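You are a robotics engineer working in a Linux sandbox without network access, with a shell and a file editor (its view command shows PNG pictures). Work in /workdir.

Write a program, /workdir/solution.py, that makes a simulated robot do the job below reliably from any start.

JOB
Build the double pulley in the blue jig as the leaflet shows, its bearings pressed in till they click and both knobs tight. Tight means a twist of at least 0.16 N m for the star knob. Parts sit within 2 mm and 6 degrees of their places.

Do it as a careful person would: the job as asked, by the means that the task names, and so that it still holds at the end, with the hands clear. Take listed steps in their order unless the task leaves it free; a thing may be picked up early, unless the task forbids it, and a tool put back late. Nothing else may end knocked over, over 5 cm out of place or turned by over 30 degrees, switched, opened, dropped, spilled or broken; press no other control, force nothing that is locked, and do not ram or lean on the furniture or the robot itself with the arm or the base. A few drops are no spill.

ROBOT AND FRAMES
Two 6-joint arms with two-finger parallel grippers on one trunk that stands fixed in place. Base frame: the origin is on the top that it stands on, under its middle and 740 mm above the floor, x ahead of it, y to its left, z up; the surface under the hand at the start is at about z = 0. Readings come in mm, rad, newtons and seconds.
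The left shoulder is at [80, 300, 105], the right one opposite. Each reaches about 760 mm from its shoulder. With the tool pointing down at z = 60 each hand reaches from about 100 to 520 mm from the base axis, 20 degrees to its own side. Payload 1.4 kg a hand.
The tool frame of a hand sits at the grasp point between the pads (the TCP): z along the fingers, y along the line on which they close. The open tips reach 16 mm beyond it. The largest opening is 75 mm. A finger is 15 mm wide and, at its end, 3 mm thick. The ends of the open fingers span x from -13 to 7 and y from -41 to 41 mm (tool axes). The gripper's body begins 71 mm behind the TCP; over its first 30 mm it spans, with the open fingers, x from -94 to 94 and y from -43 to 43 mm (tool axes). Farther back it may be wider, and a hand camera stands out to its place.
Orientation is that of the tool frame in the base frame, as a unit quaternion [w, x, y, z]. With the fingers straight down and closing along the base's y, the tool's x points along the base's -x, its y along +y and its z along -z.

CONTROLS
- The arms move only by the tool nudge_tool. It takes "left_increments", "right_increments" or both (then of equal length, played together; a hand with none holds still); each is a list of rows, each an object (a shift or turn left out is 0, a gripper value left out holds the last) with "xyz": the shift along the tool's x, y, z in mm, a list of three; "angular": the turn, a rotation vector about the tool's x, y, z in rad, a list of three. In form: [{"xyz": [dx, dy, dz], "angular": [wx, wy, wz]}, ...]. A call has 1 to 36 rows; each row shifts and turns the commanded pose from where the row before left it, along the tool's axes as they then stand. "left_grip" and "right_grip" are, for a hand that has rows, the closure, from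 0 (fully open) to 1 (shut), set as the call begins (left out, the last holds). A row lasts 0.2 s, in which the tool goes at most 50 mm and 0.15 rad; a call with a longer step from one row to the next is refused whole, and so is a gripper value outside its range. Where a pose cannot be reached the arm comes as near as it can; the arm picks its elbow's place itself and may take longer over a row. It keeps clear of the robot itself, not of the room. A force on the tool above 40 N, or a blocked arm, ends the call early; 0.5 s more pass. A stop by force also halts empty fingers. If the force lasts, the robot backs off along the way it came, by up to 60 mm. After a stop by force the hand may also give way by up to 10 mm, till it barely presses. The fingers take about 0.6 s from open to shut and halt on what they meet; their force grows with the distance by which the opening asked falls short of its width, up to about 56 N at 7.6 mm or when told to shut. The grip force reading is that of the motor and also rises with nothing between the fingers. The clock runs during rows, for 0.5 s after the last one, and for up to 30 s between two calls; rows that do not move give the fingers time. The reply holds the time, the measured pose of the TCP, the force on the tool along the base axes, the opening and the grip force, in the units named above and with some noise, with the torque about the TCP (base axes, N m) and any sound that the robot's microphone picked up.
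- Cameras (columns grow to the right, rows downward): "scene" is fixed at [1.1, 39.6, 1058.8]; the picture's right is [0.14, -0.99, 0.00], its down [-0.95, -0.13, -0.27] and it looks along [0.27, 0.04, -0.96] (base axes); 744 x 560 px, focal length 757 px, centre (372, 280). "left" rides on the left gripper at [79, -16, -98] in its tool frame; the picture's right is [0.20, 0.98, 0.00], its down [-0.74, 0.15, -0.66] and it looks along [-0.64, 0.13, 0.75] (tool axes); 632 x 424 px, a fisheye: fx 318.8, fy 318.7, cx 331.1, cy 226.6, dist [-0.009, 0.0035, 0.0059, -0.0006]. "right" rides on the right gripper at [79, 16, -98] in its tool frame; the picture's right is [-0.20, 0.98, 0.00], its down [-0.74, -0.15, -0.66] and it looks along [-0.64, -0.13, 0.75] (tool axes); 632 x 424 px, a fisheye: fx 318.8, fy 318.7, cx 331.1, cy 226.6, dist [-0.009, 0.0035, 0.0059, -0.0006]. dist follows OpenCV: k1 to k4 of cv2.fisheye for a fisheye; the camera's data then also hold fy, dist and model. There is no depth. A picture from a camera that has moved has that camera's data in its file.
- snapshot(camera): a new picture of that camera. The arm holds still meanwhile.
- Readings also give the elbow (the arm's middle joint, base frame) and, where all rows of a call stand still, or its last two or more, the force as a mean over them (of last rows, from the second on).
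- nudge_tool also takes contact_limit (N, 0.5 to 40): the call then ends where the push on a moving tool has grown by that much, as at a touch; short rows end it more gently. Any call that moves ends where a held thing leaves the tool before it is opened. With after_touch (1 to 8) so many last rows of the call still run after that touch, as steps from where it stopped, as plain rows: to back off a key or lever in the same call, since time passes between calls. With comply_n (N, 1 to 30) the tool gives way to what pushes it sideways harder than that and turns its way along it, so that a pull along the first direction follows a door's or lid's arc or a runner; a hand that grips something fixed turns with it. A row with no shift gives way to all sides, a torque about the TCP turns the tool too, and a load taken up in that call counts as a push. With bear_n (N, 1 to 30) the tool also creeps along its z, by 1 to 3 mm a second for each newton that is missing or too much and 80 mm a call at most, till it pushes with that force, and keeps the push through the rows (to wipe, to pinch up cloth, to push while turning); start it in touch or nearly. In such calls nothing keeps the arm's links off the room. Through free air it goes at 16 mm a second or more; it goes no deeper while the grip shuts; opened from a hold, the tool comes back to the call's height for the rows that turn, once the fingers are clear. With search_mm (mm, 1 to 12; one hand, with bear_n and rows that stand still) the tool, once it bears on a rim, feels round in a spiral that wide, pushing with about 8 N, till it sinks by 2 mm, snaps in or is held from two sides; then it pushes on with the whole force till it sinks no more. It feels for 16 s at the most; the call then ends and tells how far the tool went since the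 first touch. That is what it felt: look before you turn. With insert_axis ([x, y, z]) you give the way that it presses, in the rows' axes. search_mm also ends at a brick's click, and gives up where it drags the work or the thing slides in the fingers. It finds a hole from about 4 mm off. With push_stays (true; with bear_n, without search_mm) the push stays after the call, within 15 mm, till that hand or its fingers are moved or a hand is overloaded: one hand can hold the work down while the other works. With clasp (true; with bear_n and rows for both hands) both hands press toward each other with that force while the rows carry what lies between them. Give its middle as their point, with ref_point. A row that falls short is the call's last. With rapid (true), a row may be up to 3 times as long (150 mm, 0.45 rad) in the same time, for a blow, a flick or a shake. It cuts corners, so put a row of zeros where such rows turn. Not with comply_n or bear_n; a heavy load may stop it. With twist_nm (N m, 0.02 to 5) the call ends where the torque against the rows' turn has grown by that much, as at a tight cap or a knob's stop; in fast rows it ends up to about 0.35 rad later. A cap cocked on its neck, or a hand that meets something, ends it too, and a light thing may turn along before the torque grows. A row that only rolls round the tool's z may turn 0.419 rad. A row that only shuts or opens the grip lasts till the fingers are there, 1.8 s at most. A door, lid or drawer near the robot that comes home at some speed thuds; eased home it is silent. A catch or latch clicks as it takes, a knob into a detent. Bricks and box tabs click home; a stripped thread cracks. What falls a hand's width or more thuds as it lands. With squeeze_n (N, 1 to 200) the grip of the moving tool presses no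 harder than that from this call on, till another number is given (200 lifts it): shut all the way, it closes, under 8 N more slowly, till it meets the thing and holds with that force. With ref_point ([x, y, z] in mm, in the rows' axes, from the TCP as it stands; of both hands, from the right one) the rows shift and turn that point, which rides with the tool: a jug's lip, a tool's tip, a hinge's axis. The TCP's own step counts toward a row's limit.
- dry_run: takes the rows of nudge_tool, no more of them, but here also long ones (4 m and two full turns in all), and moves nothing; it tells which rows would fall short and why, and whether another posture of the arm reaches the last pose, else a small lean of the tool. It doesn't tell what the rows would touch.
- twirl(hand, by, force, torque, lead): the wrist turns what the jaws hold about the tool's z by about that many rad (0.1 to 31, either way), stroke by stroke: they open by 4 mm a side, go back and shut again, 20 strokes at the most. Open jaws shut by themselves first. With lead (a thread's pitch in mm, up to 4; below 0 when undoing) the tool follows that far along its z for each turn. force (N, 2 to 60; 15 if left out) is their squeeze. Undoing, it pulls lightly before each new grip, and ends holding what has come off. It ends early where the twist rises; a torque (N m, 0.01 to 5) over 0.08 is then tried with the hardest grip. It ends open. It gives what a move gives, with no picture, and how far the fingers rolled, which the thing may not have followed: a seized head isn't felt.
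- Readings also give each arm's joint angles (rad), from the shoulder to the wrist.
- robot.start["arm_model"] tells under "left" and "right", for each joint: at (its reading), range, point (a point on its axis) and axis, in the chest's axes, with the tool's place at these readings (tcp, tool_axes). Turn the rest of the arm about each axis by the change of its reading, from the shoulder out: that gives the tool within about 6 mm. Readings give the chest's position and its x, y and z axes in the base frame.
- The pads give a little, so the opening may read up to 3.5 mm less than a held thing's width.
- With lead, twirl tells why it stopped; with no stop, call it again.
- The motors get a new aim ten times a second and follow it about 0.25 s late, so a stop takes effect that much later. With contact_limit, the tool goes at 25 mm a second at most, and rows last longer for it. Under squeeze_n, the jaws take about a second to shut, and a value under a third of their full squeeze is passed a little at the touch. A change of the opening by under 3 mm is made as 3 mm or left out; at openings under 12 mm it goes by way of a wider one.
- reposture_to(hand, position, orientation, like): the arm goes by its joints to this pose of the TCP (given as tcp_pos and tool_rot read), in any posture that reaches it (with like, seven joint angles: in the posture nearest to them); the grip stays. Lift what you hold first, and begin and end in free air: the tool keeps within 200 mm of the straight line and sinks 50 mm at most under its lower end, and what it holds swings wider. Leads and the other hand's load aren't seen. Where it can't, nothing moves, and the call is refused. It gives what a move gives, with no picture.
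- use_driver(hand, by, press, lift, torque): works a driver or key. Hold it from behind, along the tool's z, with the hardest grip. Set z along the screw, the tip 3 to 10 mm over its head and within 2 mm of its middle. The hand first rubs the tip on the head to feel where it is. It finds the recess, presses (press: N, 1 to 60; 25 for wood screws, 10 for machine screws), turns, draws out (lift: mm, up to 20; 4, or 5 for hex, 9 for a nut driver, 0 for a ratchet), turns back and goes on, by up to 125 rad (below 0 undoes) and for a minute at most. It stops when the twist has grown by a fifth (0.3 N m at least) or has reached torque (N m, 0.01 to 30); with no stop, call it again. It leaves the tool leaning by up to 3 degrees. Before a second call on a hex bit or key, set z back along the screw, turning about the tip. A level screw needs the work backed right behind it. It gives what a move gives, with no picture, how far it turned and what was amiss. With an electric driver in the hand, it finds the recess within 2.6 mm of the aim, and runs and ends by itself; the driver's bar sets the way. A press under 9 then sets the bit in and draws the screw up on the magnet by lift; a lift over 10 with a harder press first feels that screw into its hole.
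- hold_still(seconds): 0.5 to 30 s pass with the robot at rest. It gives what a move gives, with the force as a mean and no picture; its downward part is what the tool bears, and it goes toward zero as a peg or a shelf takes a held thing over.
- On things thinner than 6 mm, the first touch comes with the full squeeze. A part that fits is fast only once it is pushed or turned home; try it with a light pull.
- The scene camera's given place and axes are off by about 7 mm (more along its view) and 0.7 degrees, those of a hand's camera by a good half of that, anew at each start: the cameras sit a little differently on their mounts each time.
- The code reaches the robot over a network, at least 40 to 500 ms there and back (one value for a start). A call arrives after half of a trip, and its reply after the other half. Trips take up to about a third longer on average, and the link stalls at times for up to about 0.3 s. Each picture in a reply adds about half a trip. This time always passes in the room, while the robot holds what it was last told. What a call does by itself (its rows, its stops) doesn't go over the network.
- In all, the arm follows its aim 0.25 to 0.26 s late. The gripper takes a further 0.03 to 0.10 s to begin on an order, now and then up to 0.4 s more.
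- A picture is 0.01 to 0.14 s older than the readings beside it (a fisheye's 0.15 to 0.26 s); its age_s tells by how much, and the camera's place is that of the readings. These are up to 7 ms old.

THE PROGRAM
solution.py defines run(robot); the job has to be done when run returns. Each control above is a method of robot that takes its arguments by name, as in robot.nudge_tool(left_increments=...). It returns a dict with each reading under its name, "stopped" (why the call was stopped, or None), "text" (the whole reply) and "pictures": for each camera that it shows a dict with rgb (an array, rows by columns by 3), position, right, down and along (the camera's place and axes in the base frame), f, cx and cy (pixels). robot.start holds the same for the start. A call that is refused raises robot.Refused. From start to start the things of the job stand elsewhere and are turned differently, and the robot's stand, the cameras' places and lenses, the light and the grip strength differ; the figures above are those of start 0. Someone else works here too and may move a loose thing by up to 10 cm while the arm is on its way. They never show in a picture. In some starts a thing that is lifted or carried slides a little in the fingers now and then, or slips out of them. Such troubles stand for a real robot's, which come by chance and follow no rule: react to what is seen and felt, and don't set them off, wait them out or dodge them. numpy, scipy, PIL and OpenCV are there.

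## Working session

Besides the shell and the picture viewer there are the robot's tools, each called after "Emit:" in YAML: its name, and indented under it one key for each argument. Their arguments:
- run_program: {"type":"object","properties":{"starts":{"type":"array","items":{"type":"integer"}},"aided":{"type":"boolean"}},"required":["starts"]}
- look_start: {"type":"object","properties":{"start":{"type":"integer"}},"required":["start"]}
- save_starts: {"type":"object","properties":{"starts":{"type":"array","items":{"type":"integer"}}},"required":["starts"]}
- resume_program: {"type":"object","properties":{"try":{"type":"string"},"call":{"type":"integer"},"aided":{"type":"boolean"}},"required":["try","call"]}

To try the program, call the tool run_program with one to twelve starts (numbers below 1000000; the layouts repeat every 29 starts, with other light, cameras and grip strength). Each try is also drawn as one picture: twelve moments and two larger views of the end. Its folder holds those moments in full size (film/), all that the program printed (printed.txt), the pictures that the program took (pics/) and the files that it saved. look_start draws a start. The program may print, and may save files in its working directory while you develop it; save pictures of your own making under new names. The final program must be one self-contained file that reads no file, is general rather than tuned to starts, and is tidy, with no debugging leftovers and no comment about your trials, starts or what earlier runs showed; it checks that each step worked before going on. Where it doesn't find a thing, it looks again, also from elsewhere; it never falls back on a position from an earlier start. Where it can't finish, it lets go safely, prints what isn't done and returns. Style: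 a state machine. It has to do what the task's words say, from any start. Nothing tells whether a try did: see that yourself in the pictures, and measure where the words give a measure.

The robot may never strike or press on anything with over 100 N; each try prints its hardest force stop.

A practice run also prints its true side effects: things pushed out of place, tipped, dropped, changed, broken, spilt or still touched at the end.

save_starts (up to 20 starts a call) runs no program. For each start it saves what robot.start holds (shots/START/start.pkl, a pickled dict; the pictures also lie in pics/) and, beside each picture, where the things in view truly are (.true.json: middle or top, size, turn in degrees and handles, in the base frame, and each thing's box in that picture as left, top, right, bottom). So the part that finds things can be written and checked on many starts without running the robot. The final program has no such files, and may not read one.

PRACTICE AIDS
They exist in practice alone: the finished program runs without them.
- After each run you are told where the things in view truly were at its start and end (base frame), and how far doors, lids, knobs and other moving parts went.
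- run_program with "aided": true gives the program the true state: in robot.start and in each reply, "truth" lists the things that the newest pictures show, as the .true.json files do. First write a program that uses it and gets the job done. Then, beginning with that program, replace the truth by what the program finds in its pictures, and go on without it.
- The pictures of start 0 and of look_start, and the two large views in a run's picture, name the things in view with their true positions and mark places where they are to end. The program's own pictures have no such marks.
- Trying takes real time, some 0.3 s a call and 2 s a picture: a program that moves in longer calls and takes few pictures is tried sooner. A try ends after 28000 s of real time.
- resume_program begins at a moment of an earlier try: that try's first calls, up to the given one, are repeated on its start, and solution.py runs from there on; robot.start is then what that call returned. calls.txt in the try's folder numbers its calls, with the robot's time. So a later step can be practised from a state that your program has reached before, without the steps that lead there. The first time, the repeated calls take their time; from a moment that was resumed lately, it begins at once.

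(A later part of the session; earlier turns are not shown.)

View /workdir/tmp/a.png

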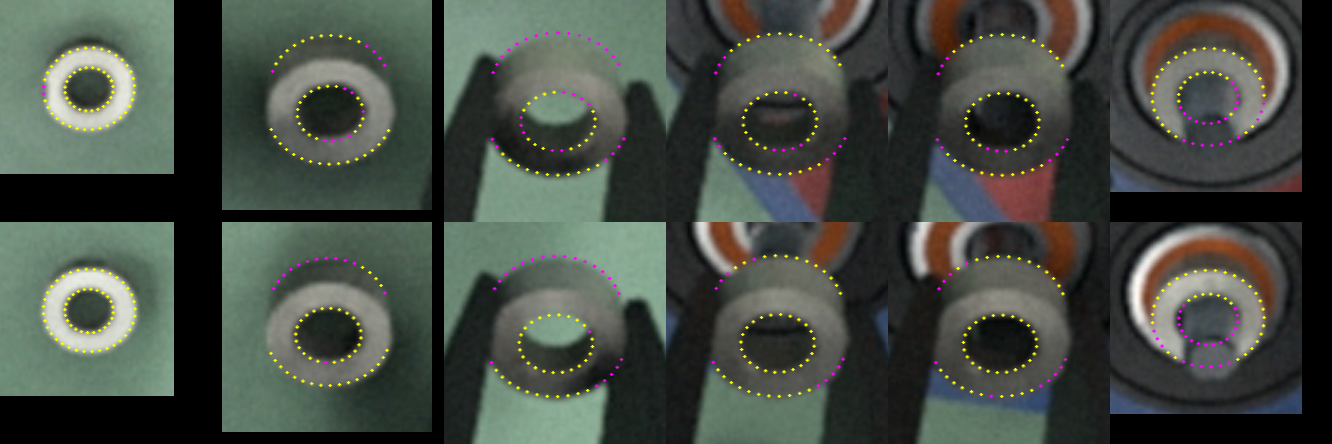

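```bash
cd /workdir && ls && wc -l src/*.py dev/*.py && cat build.py && cat src/10_geometry.py src/20_picture.py
```

```text
build.py
dev
pics
runs
shots
solution.py
src
start0
tmp
  158 src/10_geometry.py
  231 src/20_picture.py
   41 src/25_fingers.py
   60 src/27_plan.py
   57 src/30_jig.py
  224 src/35_parts.py
   49 src/40_model.py
  167 src/45_arm.py
  151 src/50_room.py
  189 src/60_survey.py
  168 src/70_handling.py
   49 dev/ba.py
   41 dev/base0.py
   27 dev/kin0.py
   90 dev/off.py
   58 dev/rec.py
    2 dev/sol.py
   31 dev/tools.py
 1793 total
import glob,sys,re
src=''.join(open(f).read() for f in sorted(glob.glob('/workdir/src/*.py')))
main=open(sys.argv[1]).read()
out=src+open('/workdir/dev/rec.py').read()+'\n'+(f'RESUME={sys.argv[2:]!r}\n')+main
open('/workdir/solution.py','w').write(out);compile(out,'solution.py','exec')
import numpy as np
import cv2
from scipy.spatial.transform import Rotation

# ----------------------------------------------------------------------------
# Poses and kinematics. Lengths are in mm, angles in rad, poses are 4 x 4.
# ----------------------------------------------------------------------------

SIDES = {'left': 1.0, 'right': -1.0}
DOWN = np.diag([-1.0, 1.0, -1.0])
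UP = np.array([0.0, 0.0, 1.0])
JOINT_LOW = np.array([-2.5, -1.536, -1.536, -3.1, -1.536, -2.059])
JOINT_HIGH = np.array([2.5, 2.059, 1.483, -0.035, 1.536, 2.059])
LINKS = np.array([[20, 0, 0], [0, 0, 264], [245, 0, 60], [0, 0, -74], [0, 0, 0], [-44, 0, -166.3]])
AXES = (2, 1, 1, 1, 0, 2)


def spin(axis, angle):
    """Rotation matrices about a coordinate axis, for one angle or many."""
    c, s = np.cos(angle), np.sin(angle)
    i, j = (axis + 1) % 3, (axis + 2) % 3
    rot = np.zeros(np.shape(angle) + (3, 3))
    rot[..., axis, axis] = 1.0
    rot[..., i, i] = rot[..., j, j] = c
    rot[..., j, i], rot[..., i, j] = s, -s
    return rot


def from_rotvec(vec):
    return Rotation.from_rotvec(vec).as_matrix()


def to_rotvec(rot):
    return Rotation.from_matrix(rot).as_rotvec()


def pose(place=(0.0, 0.0, 0.0), rot=np.eye(3)):
    place, rot = np.asarray(place, float), np.asarray(rot, float)
    out = np.zeros(np.broadcast_shapes(place.shape[:-1], rot.shape[:-2]) + (4, 4))
    out[..., :3, :3], out[..., :3, 3], out[..., 3, 3] = rot, place, 1.0
    return out


def flat_pose(x, y, yaw=0.0, z=0.0):
    return pose((x, y, z), spin(2, yaw))


def small_pose(six):
    """The pose for a shift and a rotation vector."""
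    return pose(six[:3], from_rotvec(six[3:]))


def shifted(frame, by):
    return pose(frame[..., :3, 3] + by, frame[..., :3, :3])


def inverse(frame):
    return np.linalg.inv(frame)


def apply(frame, points):
    """Points in a frame (or in each of many frames), in its parent's axes."""
    place = frame[:3, 3] if frame.ndim == 2 else frame[..., None, :3, 3]
    return np.asarray(points, float) @ np.swapaxes(frame[..., :3, :3], -1, -2) + place


def yaw_of(frame):
    return np.arctan2(frame[1, 0], frame[0, 0])


def tool_rot(yaw, pitch=0.0):
    """Fingers down, closing level; pitch leans them away from the camera."""
    return spin(2, yaw) @ spin(1, -np.asarray(pitch)) @ DOWN


def wrap(angle, period=2 * np.pi):
    return (angle + period / 2) % period - period / 2


def norm(vec):
    return np.linalg.norm(vec, axis=-1)


def ramp(x, low, high):
    return np.clip((x - low) / (high - low), 0.0, 1.0)


def shoulder(side):
    return np.array([60.0, 300.0 * SIDES[side], 105.0])


def chain(side, joints):
    """The joints' places and axes, and the tool's pose, by the arm's drawing."""
    joints = np.asarray(joints, float)
    place, rot = shoulder(side) + 0 * joints[..., :3], np.eye(3)
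    places, axes = [], []
    for k, axis in enumerate(AXES):
        rot = rot @ spin(axis, joints[..., k])
        places.append(place)
        axes.append(rot[..., axis])
        place = place + rot @ LINKS[k]
    return np.stack(places, -2), np.stack(axes, -2), pose(place, rot @ DOWN)


def forward(side, joints):
    return chain(side, joints)[2]


def backward(side, tool):
    """The joint angles for tool poses; NaN where the arm is too short."""
    rot = tool[..., :3, :3] @ DOWN
    wrist = tool[..., :3, 3] - rot @ LINKS[5] - shoulder(side)
    swing = np.arctan2(wrist[..., 1], wrist[..., 0])
    rest = spin(2, -swing) @ rot
    lean = np.arcsin(np.clip(-rest[..., 1, 2], -1, 1))
    slope = np.arctan2(rest[..., 0, 2], rest[..., 2, 2])
    roll = np.arctan2(rest[..., 1, 0], rest[..., 1, 1])
    out = np.hypot(wrist[..., 0], wrist[..., 1]) - 20 + 74 * np.sin(slope)
    high = wrist[..., 2] + 74 * np.cos(slope)
    upper, lower, span = 264.0, np.hypot(245, 60), np.hypot(out, high)
    cosine = (upper ** 2 + span ** 2 - lower ** 2) / (2 * upper * span)
    lift = np.arctan2(out, high) - np.arccos(np.where(np.abs(cosine) < 1, cosine, np.nan))
    fore = np.arctan2(60, 245) - np.arctan2(high - upper * np.cos(lift), out - upper * np.sin(lift))
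    return np.stack([swing, lift, fore - lift, slope - fore, lean, roll], -1)


def joint_room(joints):
    """How far the joints are from their ends; below 0 out of reach."""
    room = np.minimum(joints - JOINT_LOW, JOINT_HIGH - joints)
    room[..., 2] = np.minimum(room[..., 2], joints[..., 2] + 1.1)
    return np.nan_to_num(room.min(-1), nan=-1.0)


def gravity_torques(side, joints):
    """Roughly what the arm's weight puts on each joint, in N m."""
    places, axes, tool = chain(side, joints)
    at = [places[..., k, :] for k in range(6)]
    masses = ((1.2, (at[1] + at[2]) / 2, 1), (1.0, (at[2] + at[3]) / 2, 2), (0.45, at[3], 2),
              (0.4, at[4], 3), (0.8, at[5] + 60 * tool[..., :3, 2], 5))
    torques = np.zeros(np.shape(joints))
    for mass, centre, last in masses:
        torque = (np.cross(centre[..., None, :] - places, -9.81e-3 * mass * UP) * axes).sum(-1)
        torques[..., :last + 1] += torque[..., :last + 1]
    return torques


def least_squares(residuals, guess, rounds=6, robust=None):
    """Gauss-Newton; with robust, residuals far over that size count little."""
    x = np.array(guess, float)
    for _ in range(rounds):
        now = residuals(x)
        slopes = np.stack([(residuals(x + step) - now) / 1e-4 for step in 1e-4 * np.eye(len(x))], 1)
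        weights = 1 / (1 + (now / robust) ** 2) if robust is not None else np.ones(len(now))
        weighted = slopes * weights[:, None]
        x = x - np.linalg.solve(weighted.T @ slopes + 1e-9 * np.eye(len(x)), weighted.T @ now)
    return x


# ----------------------------------------------------------------------------
# Pictures: lens, colours, and fitting outlines to edges.
# ----------------------------------------------------------------------------

class Colours:
    """How much each of some white-balanced pixels looks like each material, from 0 to 1."""

    def __init__(self, rgb):
        lifted = rgb + 0.06
        self.value = rgb.mean(-1) / 0.89
        self.red = np.log(lifted[..., 0] / lifted[..., 1])
        self.blue = np.log(lifted[..., 2] / lifted[..., 1])

    def __getitem__(self, names):
        return np.max([getattr(self, 'is_' + name)() for name in names.split()], 0)

    def is_any(self):
        return np.ones_like(self.value)

    def is_table(self):
        green = -(self.red + self.blue) / 2
        return (ramp(green, 0.07, 0.12) * ramp(-self.red, 0.02, 0.09) * ramp(-self.blue, -0.03, 0.03)
                * ramp(-green, -0.45, -0.35) * ramp(self.value, 0.25, 0.38))

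    def is_jig(self):
        return ramp(self.blue, 0.12, 0.22) * ramp(self.blue - self.red, 0.3, 0.45)

    def is_paint(self):
        return ramp(self.red, 0.35, 0.55) * ramp(self.blue + 0.2 * self.red, -0.15, 0.0)

    def is_seal(self):
        return (ramp(self.red, 0.22, 0.4) * ramp(-self.blue - 0.25 * self.red, 0.0, 0.12)
                * ramp(self.blue + 1.3 * self.red, -0.1, 0.1))

    def is_brass(self):
        return ramp(-self.blue - 1.3 * np.maximum(self.red, 0.1), 0.12, 0.3) * ramp(self.red, -0.08, 0.04)

    def is_glare(self):
        return ramp(self.value, 1.45, 1.7) * ramp(self.red, -0.15, -0.08)

    def is_wood(self):
        return ramp(self.red, 0.06, 0.14) * ramp(-self.blue, 0.1, 0.2) * ramp(-self.red, -0.6, -0.5)

    def is_grey(self):
        green = -(self.red + self.blue) / 2
        return (ramp(-green, -0.11, -0.05) * ramp(-self.red, -0.2, -0.12) * ramp(self.blue, -0.2, -0.12)
                * ramp(self.red - self.blue, -0.42, -0.3))

    def is_black(self):
        return np.maximum(self.is_grey() * ramp(-self.value, -0.85, -0.65),
                          ramp(-self.value, -0.3, -0.2) * ramp(self.blue, -0.4, -0.25) * ramp(-self.red, -0.4, -0.25))

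    def is_white(self):
        return self.is_grey() * ramp(self.value, 0.75, 1.0)

    def is_steel(self):
        return self.is_grey() * ramp(self.value, 0.3, 0.42)


class Picture:
    """A camera's picture, white-balanced on the green table, with the camera's pose."""

    def __init__(self, data):
        self.focal = np.array([data['f'], data.get('fy', data['f'])])
        self.centre = np.array([data['cx'], data['cy']])
        self.dist = data.get('dist') if data.get('model') == 'fisheye' else None
        axes = np.array([data['right'], data['down'], data['along']], float).T
        self.pose = pose(data['position'], Rotation.from_matrix(axes).as_matrix())
        self.raw = np.asarray(data['rgb'], np.uint8)
        sparse = self.raw[::3, ::3].astype(np.float32)
        green = (sparse[..., 1] > 1.1 * sparse[..., 0]) & (sparse[..., 1] > 1.03 * sparse[..., 2]) & (sparse[..., 1] > 45)
        table = np.median(sparse[green], 0) if green.sum() > 200 else np.array([96, 120, 103])
        self.gain = (np.array([0.8, 1.0, 0.86]) / table).astype(np.float32)
        self.hidden = np.zeros(self.raw.shape[:2], np.uint8)
        self.joints = None

    def bend(self, angle):
        square = angle * angle
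        k = self.dist
        return 1 + square * (k[0] + square * (k[1] + square * (k[2] + square * k[3])))

    def project(self, points, camera=None):
        """The pixels of points in the base frame."""
        camera = self.pose if camera is None else camera
        local = (np.asarray(points, float) - camera[:3, 3]) @ camera[:3, :3]
        return self.project_local(local)

    def project_local(self, local):
        if self.dist is None:
            return local[..., :2] / np.maximum(local[..., 2:], 1e-3) * self.focal + self.centre
        radius = norm(local[..., :2]) + 1e-9
        angle = np.arctan2(radius, local[..., 2])
        return local[..., :2] * (angle * self.bend(np.minimum(angle, 1.4)) / radius)[..., None] * self.focal + self.centre

    def rays(self, pixels):
        """The directions in which pixels look, in the camera's axes."""
        flat = (np.asarray(pixels, float) - self.centre) / self.focal
        radius = norm(flat) + 1e-9
        angle = np.arctan(radius)
        if self.dist is not None:
            for _ in range(5):
                angle = radius / self.bend(angle)
        return np.concatenate([flat * (np.sin(angle) / radius)[..., None], np.cos(angle)[..., None]], -1)

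    def on_level(self, pixels, height):
        """Where pixels' rays meet the level of this height."""
        rays = self.rays(pixels) @ self.pose[:3, :3].T
        return self.pose[:3, 3] + rays * (height - self.pose[2, 3]) / np.minimum(rays[..., 2:], -1e-3)

    def sample(self, image, pixels):
        grid = np.asarray(pixels, np.float32)
        count = grid[..., 0].size
        padded = np.zeros((-(-count // 512) * 512 + 512, 2), np.float32)
        padded[:count] = grid.reshape(-1, 2)
        values = cv2.remap(image, padded.reshape(-1, 512, 2), None, cv2.INTER_LINEAR, borderValue=0)
        return values.reshape((len(padded),) + image.shape[2:])[:count].reshape(grid.shape[:-1] + image.shape[2:])

    def rgb(self, blur=0.0):
        image = self.raw.astype(np.float32) * self.gain
        return cv2.GaussianBlur(image, (0, 0), blur) if blur else image

    def open_view(self):
        """1 where the picture shows the room, 0 at its border, the lens's rim and the fingers."""
        view = 1.0 - self.hidden.astype(np.float32)
        view[[0, 1, -2, -1]] = view[:, [0, 1, -2, -1]] = 0
        if self.dist is not None:
            rows, columns = np.indices(view.shape)
            view[np.hypot(columns - self.centre[0], rows - self.centre[1]) > 338] = 0
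        return view


class Outline:
    """Points on a thing's edges, each with its outward direction and the materials at both sides."""

    def __init__(self):
        self.points, self.along, self.outward = np.zeros((3, 0, 3))
        self.sides = np.zeros(0, object)

    def add(self, points, along, outward, inside, outside, keep=slice(None)):
        points = np.asarray(points, float)
        self.points = np.vstack([self.points, points[keep]])
        self.along = np.vstack([self.along, np.broadcast_to(along, points.shape)[keep]])
        self.outward = np.vstack([self.outward, np.broadcast_to(outward, points.shape)[keep]])
        self.sides = np.concatenate([self.sides, [inside + '|' + outside] * len(points[keep])])
        return self

    def circle(self, radius, height, material, beside, hole=False, keep=None, count=48, centre=(0, 0)):
        """The rim of a disc or of a hole; keep chooses among its outward directions."""
        out = ring(1.0, 0.0, count)
        chosen = slice(None) if keep is None else keep(out)
        return self.add(radius * out + [*centre, height], np.cross(UP, out), -out if hole else out,
                        material, beside, chosen)

    def line(self, start, end, outward, material, beside, count):
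        along = np.subtract(end, start) / norm(np.subtract(end, start))
        return self.add(np.linspace(start, end, count), along, outward, material, beside)


def ring(radius, height, count=24):
    angles = (np.arange(count) + 0.5) * 2 * np.pi / count
    return np.stack([radius * np.cos(angles), radius * np.sin(angles), np.full(count, float(height))], 1)


def find_edges(picture, image, view, outline, local, reach, gap):
    """For an outline at a pose in the camera's frame: the nearest fitting edges, their normals, and which were found."""
    pixels = picture.project_local(apply(local, outline.points))
    along = picture.project_local(apply(local, outline.points + 0.1 * outline.along)) - pixels
    outward = picture.project_local(apply(local, outline.points + 0.1 * outline.outward)) - pixels
    along /= norm(along)[:, None] + 1e-12
    normals = along[:, ::-1] * [1, -1]
    normals *= np.where((normals * outward).sum(1) < 0, -1, 1)[:, None]
    pad = int(2 * gap)
    steps = np.arange(-int(2 * reach) - pad - 1, int(2 * reach) + pad + 2) / 2
    line = pixels[:, None] + normals[:, None] * steps[None, :, None]
    profile = np.mean([picture.sample(image, line + k * along[:, None]) for k in (-1.5, -0.5, 0.5, 1.5)], 0)
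    shown = picture.sample(view, line) > 0.99
    colours = Colours(profile)
    contrast = np.zeros(profile.shape[:2])
    for sides in set(outline.sides):
        inside, outside = sides.split('|')
        rows = outline.sides == sides
        material, value = colours[inside][rows], colours.value[rows] + 0.05
        lighter = np.roll(value, -pad, 1) / np.roll(value, pad, 1)
        if outside == 'other':
            beside = 1 - 0.9 * np.roll(material, -pad, 1)
        elif outside in ('lighter', 'darker'):
            beside = ramp(lighter if outside == 'lighter' else 1 / lighter, 1.05, 1.3)
        else:
            beside = np.roll(colours[outside][rows], -pad, 1)
        contrast[rows] = np.roll(material, pad, 1) * beside
    contrast *= np.roll(shown, pad, 1) & np.roll(shown, -pad, 1)
    contrast[:, :pad + 1] = contrast[:, -pad - 1:] = 0
    step = np.roll(profile, -pad, 1) - np.roll(profile, pad, 1)
    slope = np.roll(profile, -1, 1) - np.roll(profile, 1, 1)
    strength = np.maximum((slope * step).sum(-1) / (norm(step) + 1e-6), 0)
    score = contrast * strength * np.exp(-0.5 * (steps / (1.2 * reach)) ** 2)
    best = np.clip(score.argmax(1), 3, len(steps) - 4)
    rows = np.arange(len(best))
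    found = (contrast[rows, best] > 0.2) & (strength[rows, best] > 0.012)
    near = strength[rows[:, None], best[:, None] + np.arange(-3, 4)] ** 3 + 1e-15
    offsets = steps[best] + 0.5 * (near @ np.arange(-3, 4)) / near.sum(1)
    return pixels + normals * offsets[:, None], normals, found, shown[:, len(steps) // 2]


class Fit:
    """An outline fitted to a picture. place(x) is its pose in the camera's frame; x stays near 0 by spread."""

    def __init__(self, picture, outline, place, spread, reaches, gap=2.0, guess=None):
        image, view = picture.rgb(), picture.open_view()
        spread = np.asarray(spread, float)
        self.x = np.zeros(len(spread)) if guess is None else guess
        for reach in reaches:
            edges, normals, found, shown = find_edges(picture, image, view, outline, place(self.x), reach, gap)
            noise = max(0.4, reach / 6)

            def residuals(x):
                pixels = picture.project_local(apply(place(x), outline.points[found]))
                misses = ((pixels - edges[found]) * normals[found]).sum(1)
                return np.concatenate([misses / noise, 2 * x / spread])

            robust = np.concatenate([np.full(found.sum(), 1.2), np.full(len(spread), 6.0)])
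            self.x = least_squares(residuals, self.x, 4, robust)
        self.local = place(self.x)
        self.pose = picture.pose @ self.local
        self.misses = ((picture.project_local(apply(self.local, outline.points)) - edges) * normals).sum(1)
        self.good = found & (np.abs(self.misses) < 1.0)
        self.share = self.good.sum() / max(shown.sum(), 0.5 * len(shown))
        self.merit = (found * np.exp(-(self.misses / 0.8) ** 2)).sum() / max(shown.sum(), 0.5 * len(shown))
        self.edges, self.outline = edges, outline
```

```bash
cd /workdir && cat src/25_fingers.py src/27_plan.py src/30_jig.py
```

```text
# ----------------------------------------------------------------------------
# The fingers, as the hand's camera sees them. The hand's frame has the tool's
# axes; the fingertips' ends lie TIP beyond its origin.
# ----------------------------------------------------------------------------

TIP = 16.0
PAD_HALF = 6.4
FINGER = {'tip': (6.4, -0.1, 16), 'tip back': (6.4, 2.8, 16), 'far tip': (-6.4, -0.1, 15.5), 'knee': (6.4, 7.6, -11),
          'back': (6.5, 24.9, -53), 'root back': (6.5, 26, -80), 'root': (6.4, 3.5, -80),
          'far root': (-52, 2, -80), 'far': (-52, 1.9, -37)}


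def finger_corners(sign, opening):
    return {name: (np.array(corner) + [0, opening / 2, 0]) * [1, sign, 1] for name, corner in FINGER.items()}


def fit_fingers(picture, mount, opening):
    """The open fingers in a picture; mount is the camera's rough pose in the hand's frame."""
    outline = Outline()
    for sign in (-1, 1):
        corners = finger_corners(sign, opening)
        for start, end, first, last, outward, count in (
                ('tip back', 'knee', 0.12, 0.88, (0, sign, 0), 10), ('knee', 'back', 0.1, 0.7, (0, sign, 0), 10),
                ('far tip', 'far', 0.06, 0.7, (0, -sign, 0), 12), ('tip', 'far tip', 0.3, 0.8, UP, 4)):
            span = corners[end] - corners[start]
            outline.line(corners[start] + first * span, corners[start] + last * span, outward, 'black', 'other', count)
    start = inverse(mount)
    return Fit(picture, outline, lambda x: start @ pose(x), [5.0] * 3, (30, 14, 6, 3), 2.5)


def hide_fingers(picture, mount, opening):
    picture.hidden[int(0.84 * len(picture.hidden)):] = 1
    for sign in (-1, 1):
        corners = finger_corners(sign, opening)
        for face in (('tip', 'tip back', 'knee', 'back', 'root back', 'root'), ('tip', 'far tip', 'far', 'far root', 'root')):
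            rim = np.vstack([np.linspace(corners[a], corners[b], 6) for a, b in zip(face, face[1:] + face[:1])])
            polygon = [np.round(picture.project(rim, mount)).astype(np.int32)]
            cv2.fillPoly(picture.hidden, polygon, 1)
            cv2.polylines(picture.hidden, polygon, True, 1, 4)


class Plan:
    """A picture as a map of the table: what materials it shows over each cell, at any height."""

    def __init__(self, picture, low, high, cell):
        self.picture, self.cell = picture, cell
        self.cells = self.grid(low, high, cell)
        self.colours, self.view = Colours(picture.rgb(0.8)), picture.open_view()
        self.materials, self.levels = {}, {}

    @staticmethod
    def grid(low, high, cell):
        return np.stack(np.meshgrid(*[np.arange(a, b, cell) for a, b in zip(low, high)], indexing='ij'), -1)

    def level(self, height):
        if height not in self.levels:
            points = np.dstack([self.cells, np.full(self.cells.shape[:2], height)])
            pixels = self.picture.project(points).astype(np.float32)
            self.levels[height] = pixels, cv2.remap(self.view, pixels, None, cv2.INTER_LINEAR)
        return self.levels[height]

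    def layer(self, material, height, unseen):
        """How much each cell shows the material; cells out of view get the value unseen."""
        if material not in self.materials:
            self.materials[material] = self.colours[material].astype(np.float32)
        pixels, seen = self.level(height)
        return cv2.remap(self.materials[material], pixels, None, cv2.INTER_LINEAR) * seen + unseen * (1 - seen)

    def mean(self, layer, reach, shape):
        """For each cell, the layer's mean over the offsets (x, y) at which shape holds."""
        steps = np.arange(-np.ceil(reach / self.cell), np.ceil(reach / self.cell) + 1) * self.cell
        kernel = shape(*np.meshgrid(steps, steps, indexing='ij')).astype(np.float32)
        return cv2.filter2D(layer, -1, kernel / kernel.sum(), borderType=cv2.BORDER_REPLICATE)

    def ring(self, material, height, inner, outer, unseen=0.3):
        return self.mean(self.layer(material, height, unseen), outer,
                         lambda x, y: (np.hypot(x, y) >= inner) & (np.hypot(x, y) <= outer))

    def slabs(self, material, height, half, margin, yaws):
        """For each yaw and cell, how well a box of the material, with none of it around, fits there."""
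        layer, scores = self.layer(material, height, 0.35), []
        for yaw in yaws:
            def beyond(x, y):
                return np.maximum(np.abs(x * np.cos(yaw) + y * np.sin(yaw)) - half[0],
                                  np.abs(y * np.cos(yaw) - x * np.sin(yaw)) - half[1])
            reach = norm(half) + 1.5 * margin
            inside = self.mean(layer, reach, lambda x, y: beyond(x, y) < 0)
            around = self.mean(layer, reach, lambda x, y: (beyond(x, y) > 2) & (beyond(x, y) < margin))
            scores.append(inside * (1 - around))
        return np.array(scores)

    def peaks(self, score, least, apart, most=4):
        """The best cells of a score: its value, the place and the index."""
        score, found = score.copy(), []
        while len(found) < most and score.max() > least:
            index = np.unravel_index(score.argmax(), score.shape)
            found.append((float(score[index]), self.cells[index], index))
            score[norm(self.cells - self.cells[index]) < apart] = 0
        return found


# ----------------------------------------------------------------------------
# The jig. Its frame lies on the table under its middle, x away from the robot.
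# ----------------------------------------------------------------------------

JIG_HALF = np.array([41.95, 100.0])
JIG_TOP = 8.1
COLLAR_TOP = 14.4
AXLES = np.array([[0.0, 40.0, 0.0], [0.0, -40.0, 0.0]])
JIG_CORNERS = np.array([[x * JIG_HALF[0], y * JIG_HALF[1], JIG_TOP] for x, y in ((1, 1), (-1, 1), (-1, -1), (1, -1))])
HEX_FLATS = ring(1.0, 0.0, 6)


def jig_outline(eye, inner_edges, collars):
    """The jig's edges as seen from a point in its frame; the first 96 points are its silhouette, side by side."""
    outline, facing = Outline(), []
    for start, end in zip(JIG_CORNERS, np.roll(JIG_CORNERS, -1, 0)):
        along = (end - start) / norm(end - start)
        outward = np.cross(along, UP)
        slope = (eye - start) @ outward / eye[2]
        drop = JIG_TOP * UP * (slope > 0)
        outline.line(start + 4 * along - drop, end - 4 * along - drop, outward, 'jig', 'table', 24)
        if slope > 0.3 and inner_edges:
            facing.append((start + 4 * along - 0.1 * outward, end - 4 * along - 0.1 * outward, outward, 16))
    for axle in AXLES if collars else ():
        for outward in HEX_FLATS:
            middle, along = axle + 15.0 * outward + COLLAR_TOP * UP, 5 * np.cross(UP, outward)
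            if (eye - middle) @ outward > 0.35 * eye[2]:
                facing.append((middle - along, middle + along, outward, 5))
    for start, end, outward, count in facing:
        outline.line(start, end, outward, 'jig', 'darker', count)
    return outline


def fit_jig(picture, jig, shift, turn, reaches, collars=True):
    """The jig in a picture, if it may be so far off its pose."""
    start = inverse(picture.pose) @ jig
    eye, spread = apply(inverse(jig), picture.pose[:3, 3]), [shift] * 3 + [turn] * 3
    fit = Fit(picture, jig_outline(eye, False, False), lambda x: start @ small_pose(x), spread, reaches, 2.5)
    outline = jig_outline(inverse(fit.local)[:3, 3], True, collars)
    fit = Fit(picture, outline, lambda x: start @ small_pose(x), spread, (2, 2), 1.5, fit.x)
    fit.sides = fit.good[:96].reshape(4, 24).sum(1)
    return fit


def find_jig(picture):
    """The jig's fit in a picture from a roughly known place, or None."""
    plan = Plan(picture, (60, -400), (620, 400), 5.0)
    yaws = np.radians(np.arange(-90, 90, 7.5))
    scores = plan.slabs('jig', JIG_TOP, JIG_HALF, 20, yaws) * ramp(plan.ring('table', 0, 60, 125, 0.6), 0.1, 0.6)
    for _, place, index in plan.peaks(scores.max(0), 0.35, 100, 2):
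        jig = flat_pose(*place, yaws[scores[(slice(None), *index)].argmax()])
        fit = fit_jig(picture, jig, 12, 0.06, (20, 12, 7, 4))
        if fit.sides.min() >= 6 and fit.sides.sum() >= 50 and fit.pose[2, 2] > 0.98 and abs(fit.pose[2, 3]) < 50:
            return fit
    return None
```

```bash
cd /workdir && cat src/35_parts.py
```

```text
# ----------------------------------------------------------------------------
# The parts. A part's frame lies in the middle of its underside, z up.
# ----------------------------------------------------------------------------

class Kind:
    """A kind of part: its measures, how it shows on a map of the table, and its edges."""

    name = ''
    radius = height = 0.0
    rests_at = 0.0
    period = None
    least_score = 0.25
    least_share = 0.55

    def score(self, plan):
        """For each cell, how much the map looks like this part standing there."""
        raise NotImplementedError

    def outline(self, eye):
        """The part's edges as seen from a point in its frame."""
        raise NotImplementedError

    def underside(self):
        return ring(self.radius, 0.0, 8)

    def guesses(self, plan):
        return [(score, flat_pose(*place, 0.0, self.rests_at))
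                for score, place, _ in plan.peaks(self.score(plan), self.least_score, 1.5 * self.radius)]

    def fit(self, picture, part, spread, reaches, pivot=None):
        """The part in a picture, if it may be off its pose by spread: shifts and turns in the pivot's axes."""
        pivot, spread = part if pivot is None else pivot, np.array(spread, float)
        before, after = inverse(picture.pose) @ pivot, inverse(pivot) @ part
        free = np.eye(6)[(spread > 0) & ((np.arange(6) < 5) | (self.period is not None))]
        outline = self.outline(inverse(before @ after)[:3, 3])
        return Fit(picture, outline, lambda x: before @ small_pose(x @ free) @ after, free @ spread, reaches, 1.5)

    def grip(self, yaw, pitch):
        """The hand's poses in the part's frame when it grips the part."""
        rot, sine, cosine = tool_rot(yaw, pitch), np.sin(pitch), np.cos(pitch)
        corner_level = self.tip_level + 2 * PAD_HALF * np.maximum(-sine, 0)
        rise = self.touch_level - corner_level
        inset = np.minimum(PAD_HALF, 0.5 * rise / np.maximum(sine * cosine, 1e-3) + PAD_HALF * (pitch <= 0))
        ahead = rise * sine / cosine - inset
        corner = np.stack([ahead * np.cos(yaw), ahead * np.sin(yaw), corner_level], -1)
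        return pose(corner - rot @ [PAD_HALF, 0, TIP], rot)


def facing(eye, least):
    """Chooses the outward directions that point toward an eye by more than least."""
    return lambda out: out[:, :2] @ eye[:2] > least * norm(eye[:2])


def averted(eye, least):
    return facing(-eye, least)


class Bolt(Kind):
    name, radius, height, period = 'axle bolt', 10.0, 51.0, np.pi / 3
    tip_level, touch_level, width, gape, seat = 17.0, 24.0, 10.0, 30.0, 10.0
    least_score, least_share = 0.25, 0.6

    def score(self, plan):
        head = ramp(plan.ring('steel', 6.4, 5, 8.5), 0.15, 0.7) * plan.ring('table', 3, 14, 19, 0.6)
        return head * plan.ring('grey black', 45, 0, 4) * (1 - 0.7 * plan.ring('grey black', 47, 10.5, 13.5))

    def outline(self, eye):
        outline = Outline()
        for outward in HEX_FLATS:
            if outward @ eye > -0.85 * norm(eye[:2]) or norm(eye[:2]) < 0.05 * eye[2]:
                middle, along = 8.5 * outward + 6.2 * UP, 3.4 * np.cross(UP, outward)
                outline.line(middle - along, middle + along, outward, 'steel', 'other', 5)
        across = np.cross(UP, eye) / norm(eye[:2])
        for outward in (across, -across):
            outline.line(4.9 * outward + 38 * UP, 4.9 * outward + 49 * UP, outward, 'grey black', 'other', 6)
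        return outline.circle(4.4, 50.8, 'grey black', 'other', keep=averted(eye, 0.4), count=20)


class Plate(Kind):
    name, radius, height, rests_at, period = 'side plate', 67.0, 3.0, 16.0, 2 * np.pi
    tip_level, touch_level, width, gape, seat = -2.0, 1.5, 55.6, 72.0, 16.4
    least_score = 0.5
    holes = np.array([[40.0, 0, 0], [-40.0, 0, 0]])
    shape = np.array([27.8, 67.8, 67.8, 14.0, 5.4])

    def underside(self):
        return np.array([(x, y, 0.0) for x in (-66, -33, 0, 33, 66) for y in (-26, 26)])

    def guesses(self, plan):
        coarse = Plan(plan.picture, plan.cells[0, 0], plan.cells[-1, -1], 5.0)
        yaws = np.radians(np.arange(-180, 0, 7.5))
        scores = coarse.slabs('paint', 19, (64, 27), 12, yaws)
        return [(score, flat_pose(*place, yaws[scores[(slice(None), *index)].argmax()] + turn, self.rests_at))
                for score, place, index in coarse.peaks(scores.max(0), self.least_score, 55, 3) for turn in (0, np.pi)]

    def outline(self, eye):
        half, nose, tail, corner, hole = self.shape
        edge = Outline().circle(half, 3, 'paint', 'other', keep=lambda out: out[:, 0] > 0, count=32, centre=(nose - half, 0))
        edge.line((-tail, corner - half + 2, 3), (-tail, half - corner - 2, 3), (-1, 0, 0), 'paint', 'other', 5)
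        for sign in (-1, 1):
            edge.line((corner - tail, sign * half, 3), (nose - half, sign * half, 3), (0, sign, 0), 'paint', 'other', 16)
            edge.circle(corner, 3, 'paint', 'other', keep=lambda out: (out[:, 0] < 0) & (sign * out[:, 1] > 0),
                        count=24, centre=(corner - tail, sign * (half - corner)))
        edge.points[((eye - edge.points) * edge.outward).sum(1) > 0, 2] = 0
        for centre in self.holes:
            edge.circle(hole, 3, 'paint', 'other', True, facing(eye - centre, 0.0), 16, centre[:2])
        return edge


class Bush(Kind):
    name, radius, height = 'flanged bush', 13.0, 9.0
    tip_level, touch_level, width, gape, seat = 4.6, 7.0, 15.0, 32.0, 19.4
    shape = np.array([13.0, 2.5, 5.4, 8.5])

    def score(self, plan):
        flange = plan.ring('brass', 2, 8, 12) + 0.6 * plan.ring('glare', 2, 8, 12) * ramp(plan.ring('brass', 5, 0, 14), 0, 0.1)
        return flange * plan.ring('table', 0, 17, 22, 0.6)

    def outline(self, eye):
        rim, flange, hole, top = self.shape
        outline = Outline().circle(rim, 0, 'brass glare', 'other', keep=facing(eye, 0))
        outline.circle(rim, flange, 'brass glare', 'other', keep=lambda out: averted(eye, 0)(out) & ~averted(eye, 0.85)(out))
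        return outline.circle(hole, top, 'brass glare', 'darker', True, count=16)


class Wheel(Kind):
    name, radius, height = 'pulley wheel', 29.0, 16.0
    tip_level, touch_level, width, gape, seat = 1.2, 9.0, 58.0, 75.0, 22.4
    least_score = 0.45
    shape = np.array([29.0, 16.0, 29.0, 1.0])

    def score(self, plan):
        return plan.ring('black', 16, 17, 27) * plan.ring('table', 8, 37, 44, 0.6)

    def outline(self, eye):
        rim, top, lower_rim, bottom = self.shape
        outline = Outline().circle(rim, top, 'black', 'other', keep=averted(eye, 0.05), count=64)
        return outline.circle(lower_rim, bottom, 'black', 'other', keep=facing(eye, 0.15), count=64)


class Bearing(Kind):
    name, radius, height = 'ball bearing', 14.5, 10.0
    tip_level, touch_level, width, gape, seat = 4.0, 7.5, 29.0, 45.0, 28.5
    shape = np.array([12.35, 8.0])

    def score(self, plan):
        return (plan.ring('seal', 10, 8.5, 12) * (1 - plan.ring('seal', 10, 0, 6)) * (1 - plan.ring('seal wood', 10, 15, 19))
                * ramp(plan.ring('table', 5, 21, 26, 0.6), 0.1, 0.6))

    def outline(self, eye):
        return Outline().circle(self.shape[0], 10, 'seal', 'other', count=40).circle(self.shape[1], 10, 'seal', 'other', True, count=28)


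class Spacer(Kind):
    name, radius, height = 'spacer', 10.0, 8.0
    tip_level, touch_level, width, gape, seat = 1.5, 5.5, 20.0, 36.0, 38.5
    shape = np.array([10.0, 5.3])

    def score(self, plan):
        return plan.ring('white', 8, 6, 9.5) * (1 - 0.9 * plan.ring('white', 8, 0, 3.5)) * plan.ring('table', 4, 16, 21, 0.6)

    def outline(self, eye):
        if norm(eye) > 175:
            return Outline().circle(self.shape[0], 8, 'white', 'darker', count=36).circle(self.shape[1], 8, 'white', 'darker', True, count=24)
        outline = Outline().circle(self.shape[0], 8, 'grey', 'any', keep=averted(eye, 0.2), count=40)
        return outline.circle(self.shape[0], 0, 'grey', 'any', keep=facing(eye, 0.3), count=40).circle(self.shape[1], 8, 'grey', 'any', True, count=24)


class Washer(Kind):
    name, radius, height, rests_at = 'washer', 13.5, 2.5, 16.0
    tip_level, touch_level, width, gape, seat = -2.0, 1.3, 27.0, 42.0, 49.5
    shape = np.array([13.4, 5.4])

    def score(self, plan):
        return (plan.ring('steel glare', 18.5, 7.5, 12.5) * plan.ring('wood table', 12, 18, 22, 0.6)
                * ramp(plan.ring('wood', 8, 16, 26), 0.05, 0.3))

    def outline(self, eye):
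        outline = Outline().circle(self.shape[0], 2.5, 'steel glare', 'other', count=40)
        return outline.circle(self.shape[1], 2.5, 'steel glare', 'other', True, count=20)


class Knob(Kind):
    name, radius, height, period = 'star knob', 19.0, 21.0, 2 * np.pi / 5
    tip_level, touch_level, width, gape, seat = 8.0, 15.0, 35.0, 52.0, 52.5
    shape = np.array([8.8, 6.0, 20.5, 18.4, 20.0, 8.0, 3.8])

    def score(self, plan):
        return (ramp(plan.ring('brass glare', 21, 5.5, 8.5), 0.05, 0.5) * plan.ring('black', 17, 10.5, 14)
                * plan.ring('table', 10, 26, 32, 0.6))

    def outline(self, eye):
        insert, hole, top, lobe, high, low, tip = self.shape
        outline = Outline().circle(insert, top, 'brass glare', 'darker', count=28).circle(hole, top, 'brass glare', 'darker', True, count=16)
        for out in ring(1.0, 0.0, 5):
            for keep, level in ((averted(eye, 0.1), high), (facing(eye, 0.1), low)):
                outline.circle(tip, level, 'black', 'other', keep=lambda normals: keep(normals) & (normals @ out > 0.4),
                               count=20, centre=(lobe - tip) * out[:2])
        return outline


BOLT, PLATE, BUSH, WHEEL, BEARING, SPACER, WASHER, KNOB = KINDS = (
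    Bolt(), Plate(), Bush(), Wheel(), Bearing(), Spacer(), Washer(), Knob())


def settle(picture, kind, guess, reaches=(6, 3, 2)):
    """The best fit of a part that stands about at a guessed pose, whichever way it is turned."""
    turns = np.arange(-1, 2) * kind.period / 3 if kind in (BOLT, KNOB) else [0.0]
    fits = [kind.fit(picture, guess @ flat_pose(0, 0, turn), (5, 5, 0.5, 0, 0, 0.5), reaches) for turn in turns]
    return max(fits, key=lambda fit: fit.merit)


def find_parts(picture, kinds, middle, reach):
    """The parts that a picture shows within reach of a point: their kinds, scores and fits."""
    plan, found = Plan(picture, middle[:2] - reach, middle[:2] + reach, 2.0), []
    for kind in kinds:
        fits = [(score, settle(picture, kind, guess, (12, 6, 3, 2) if kind is PLATE else (5, 2)))
                for score, guess in kind.guesses(plan)]
        for score, fit in sorted(fits, key=lambda pair: -pair[1].merit):
            if all(other is not kind or norm(fit.pose[:2, 3] - known.pose[:2, 3]) > 20 for other, _, known in found):
                found.append((kind, score, fit))
    return found
```

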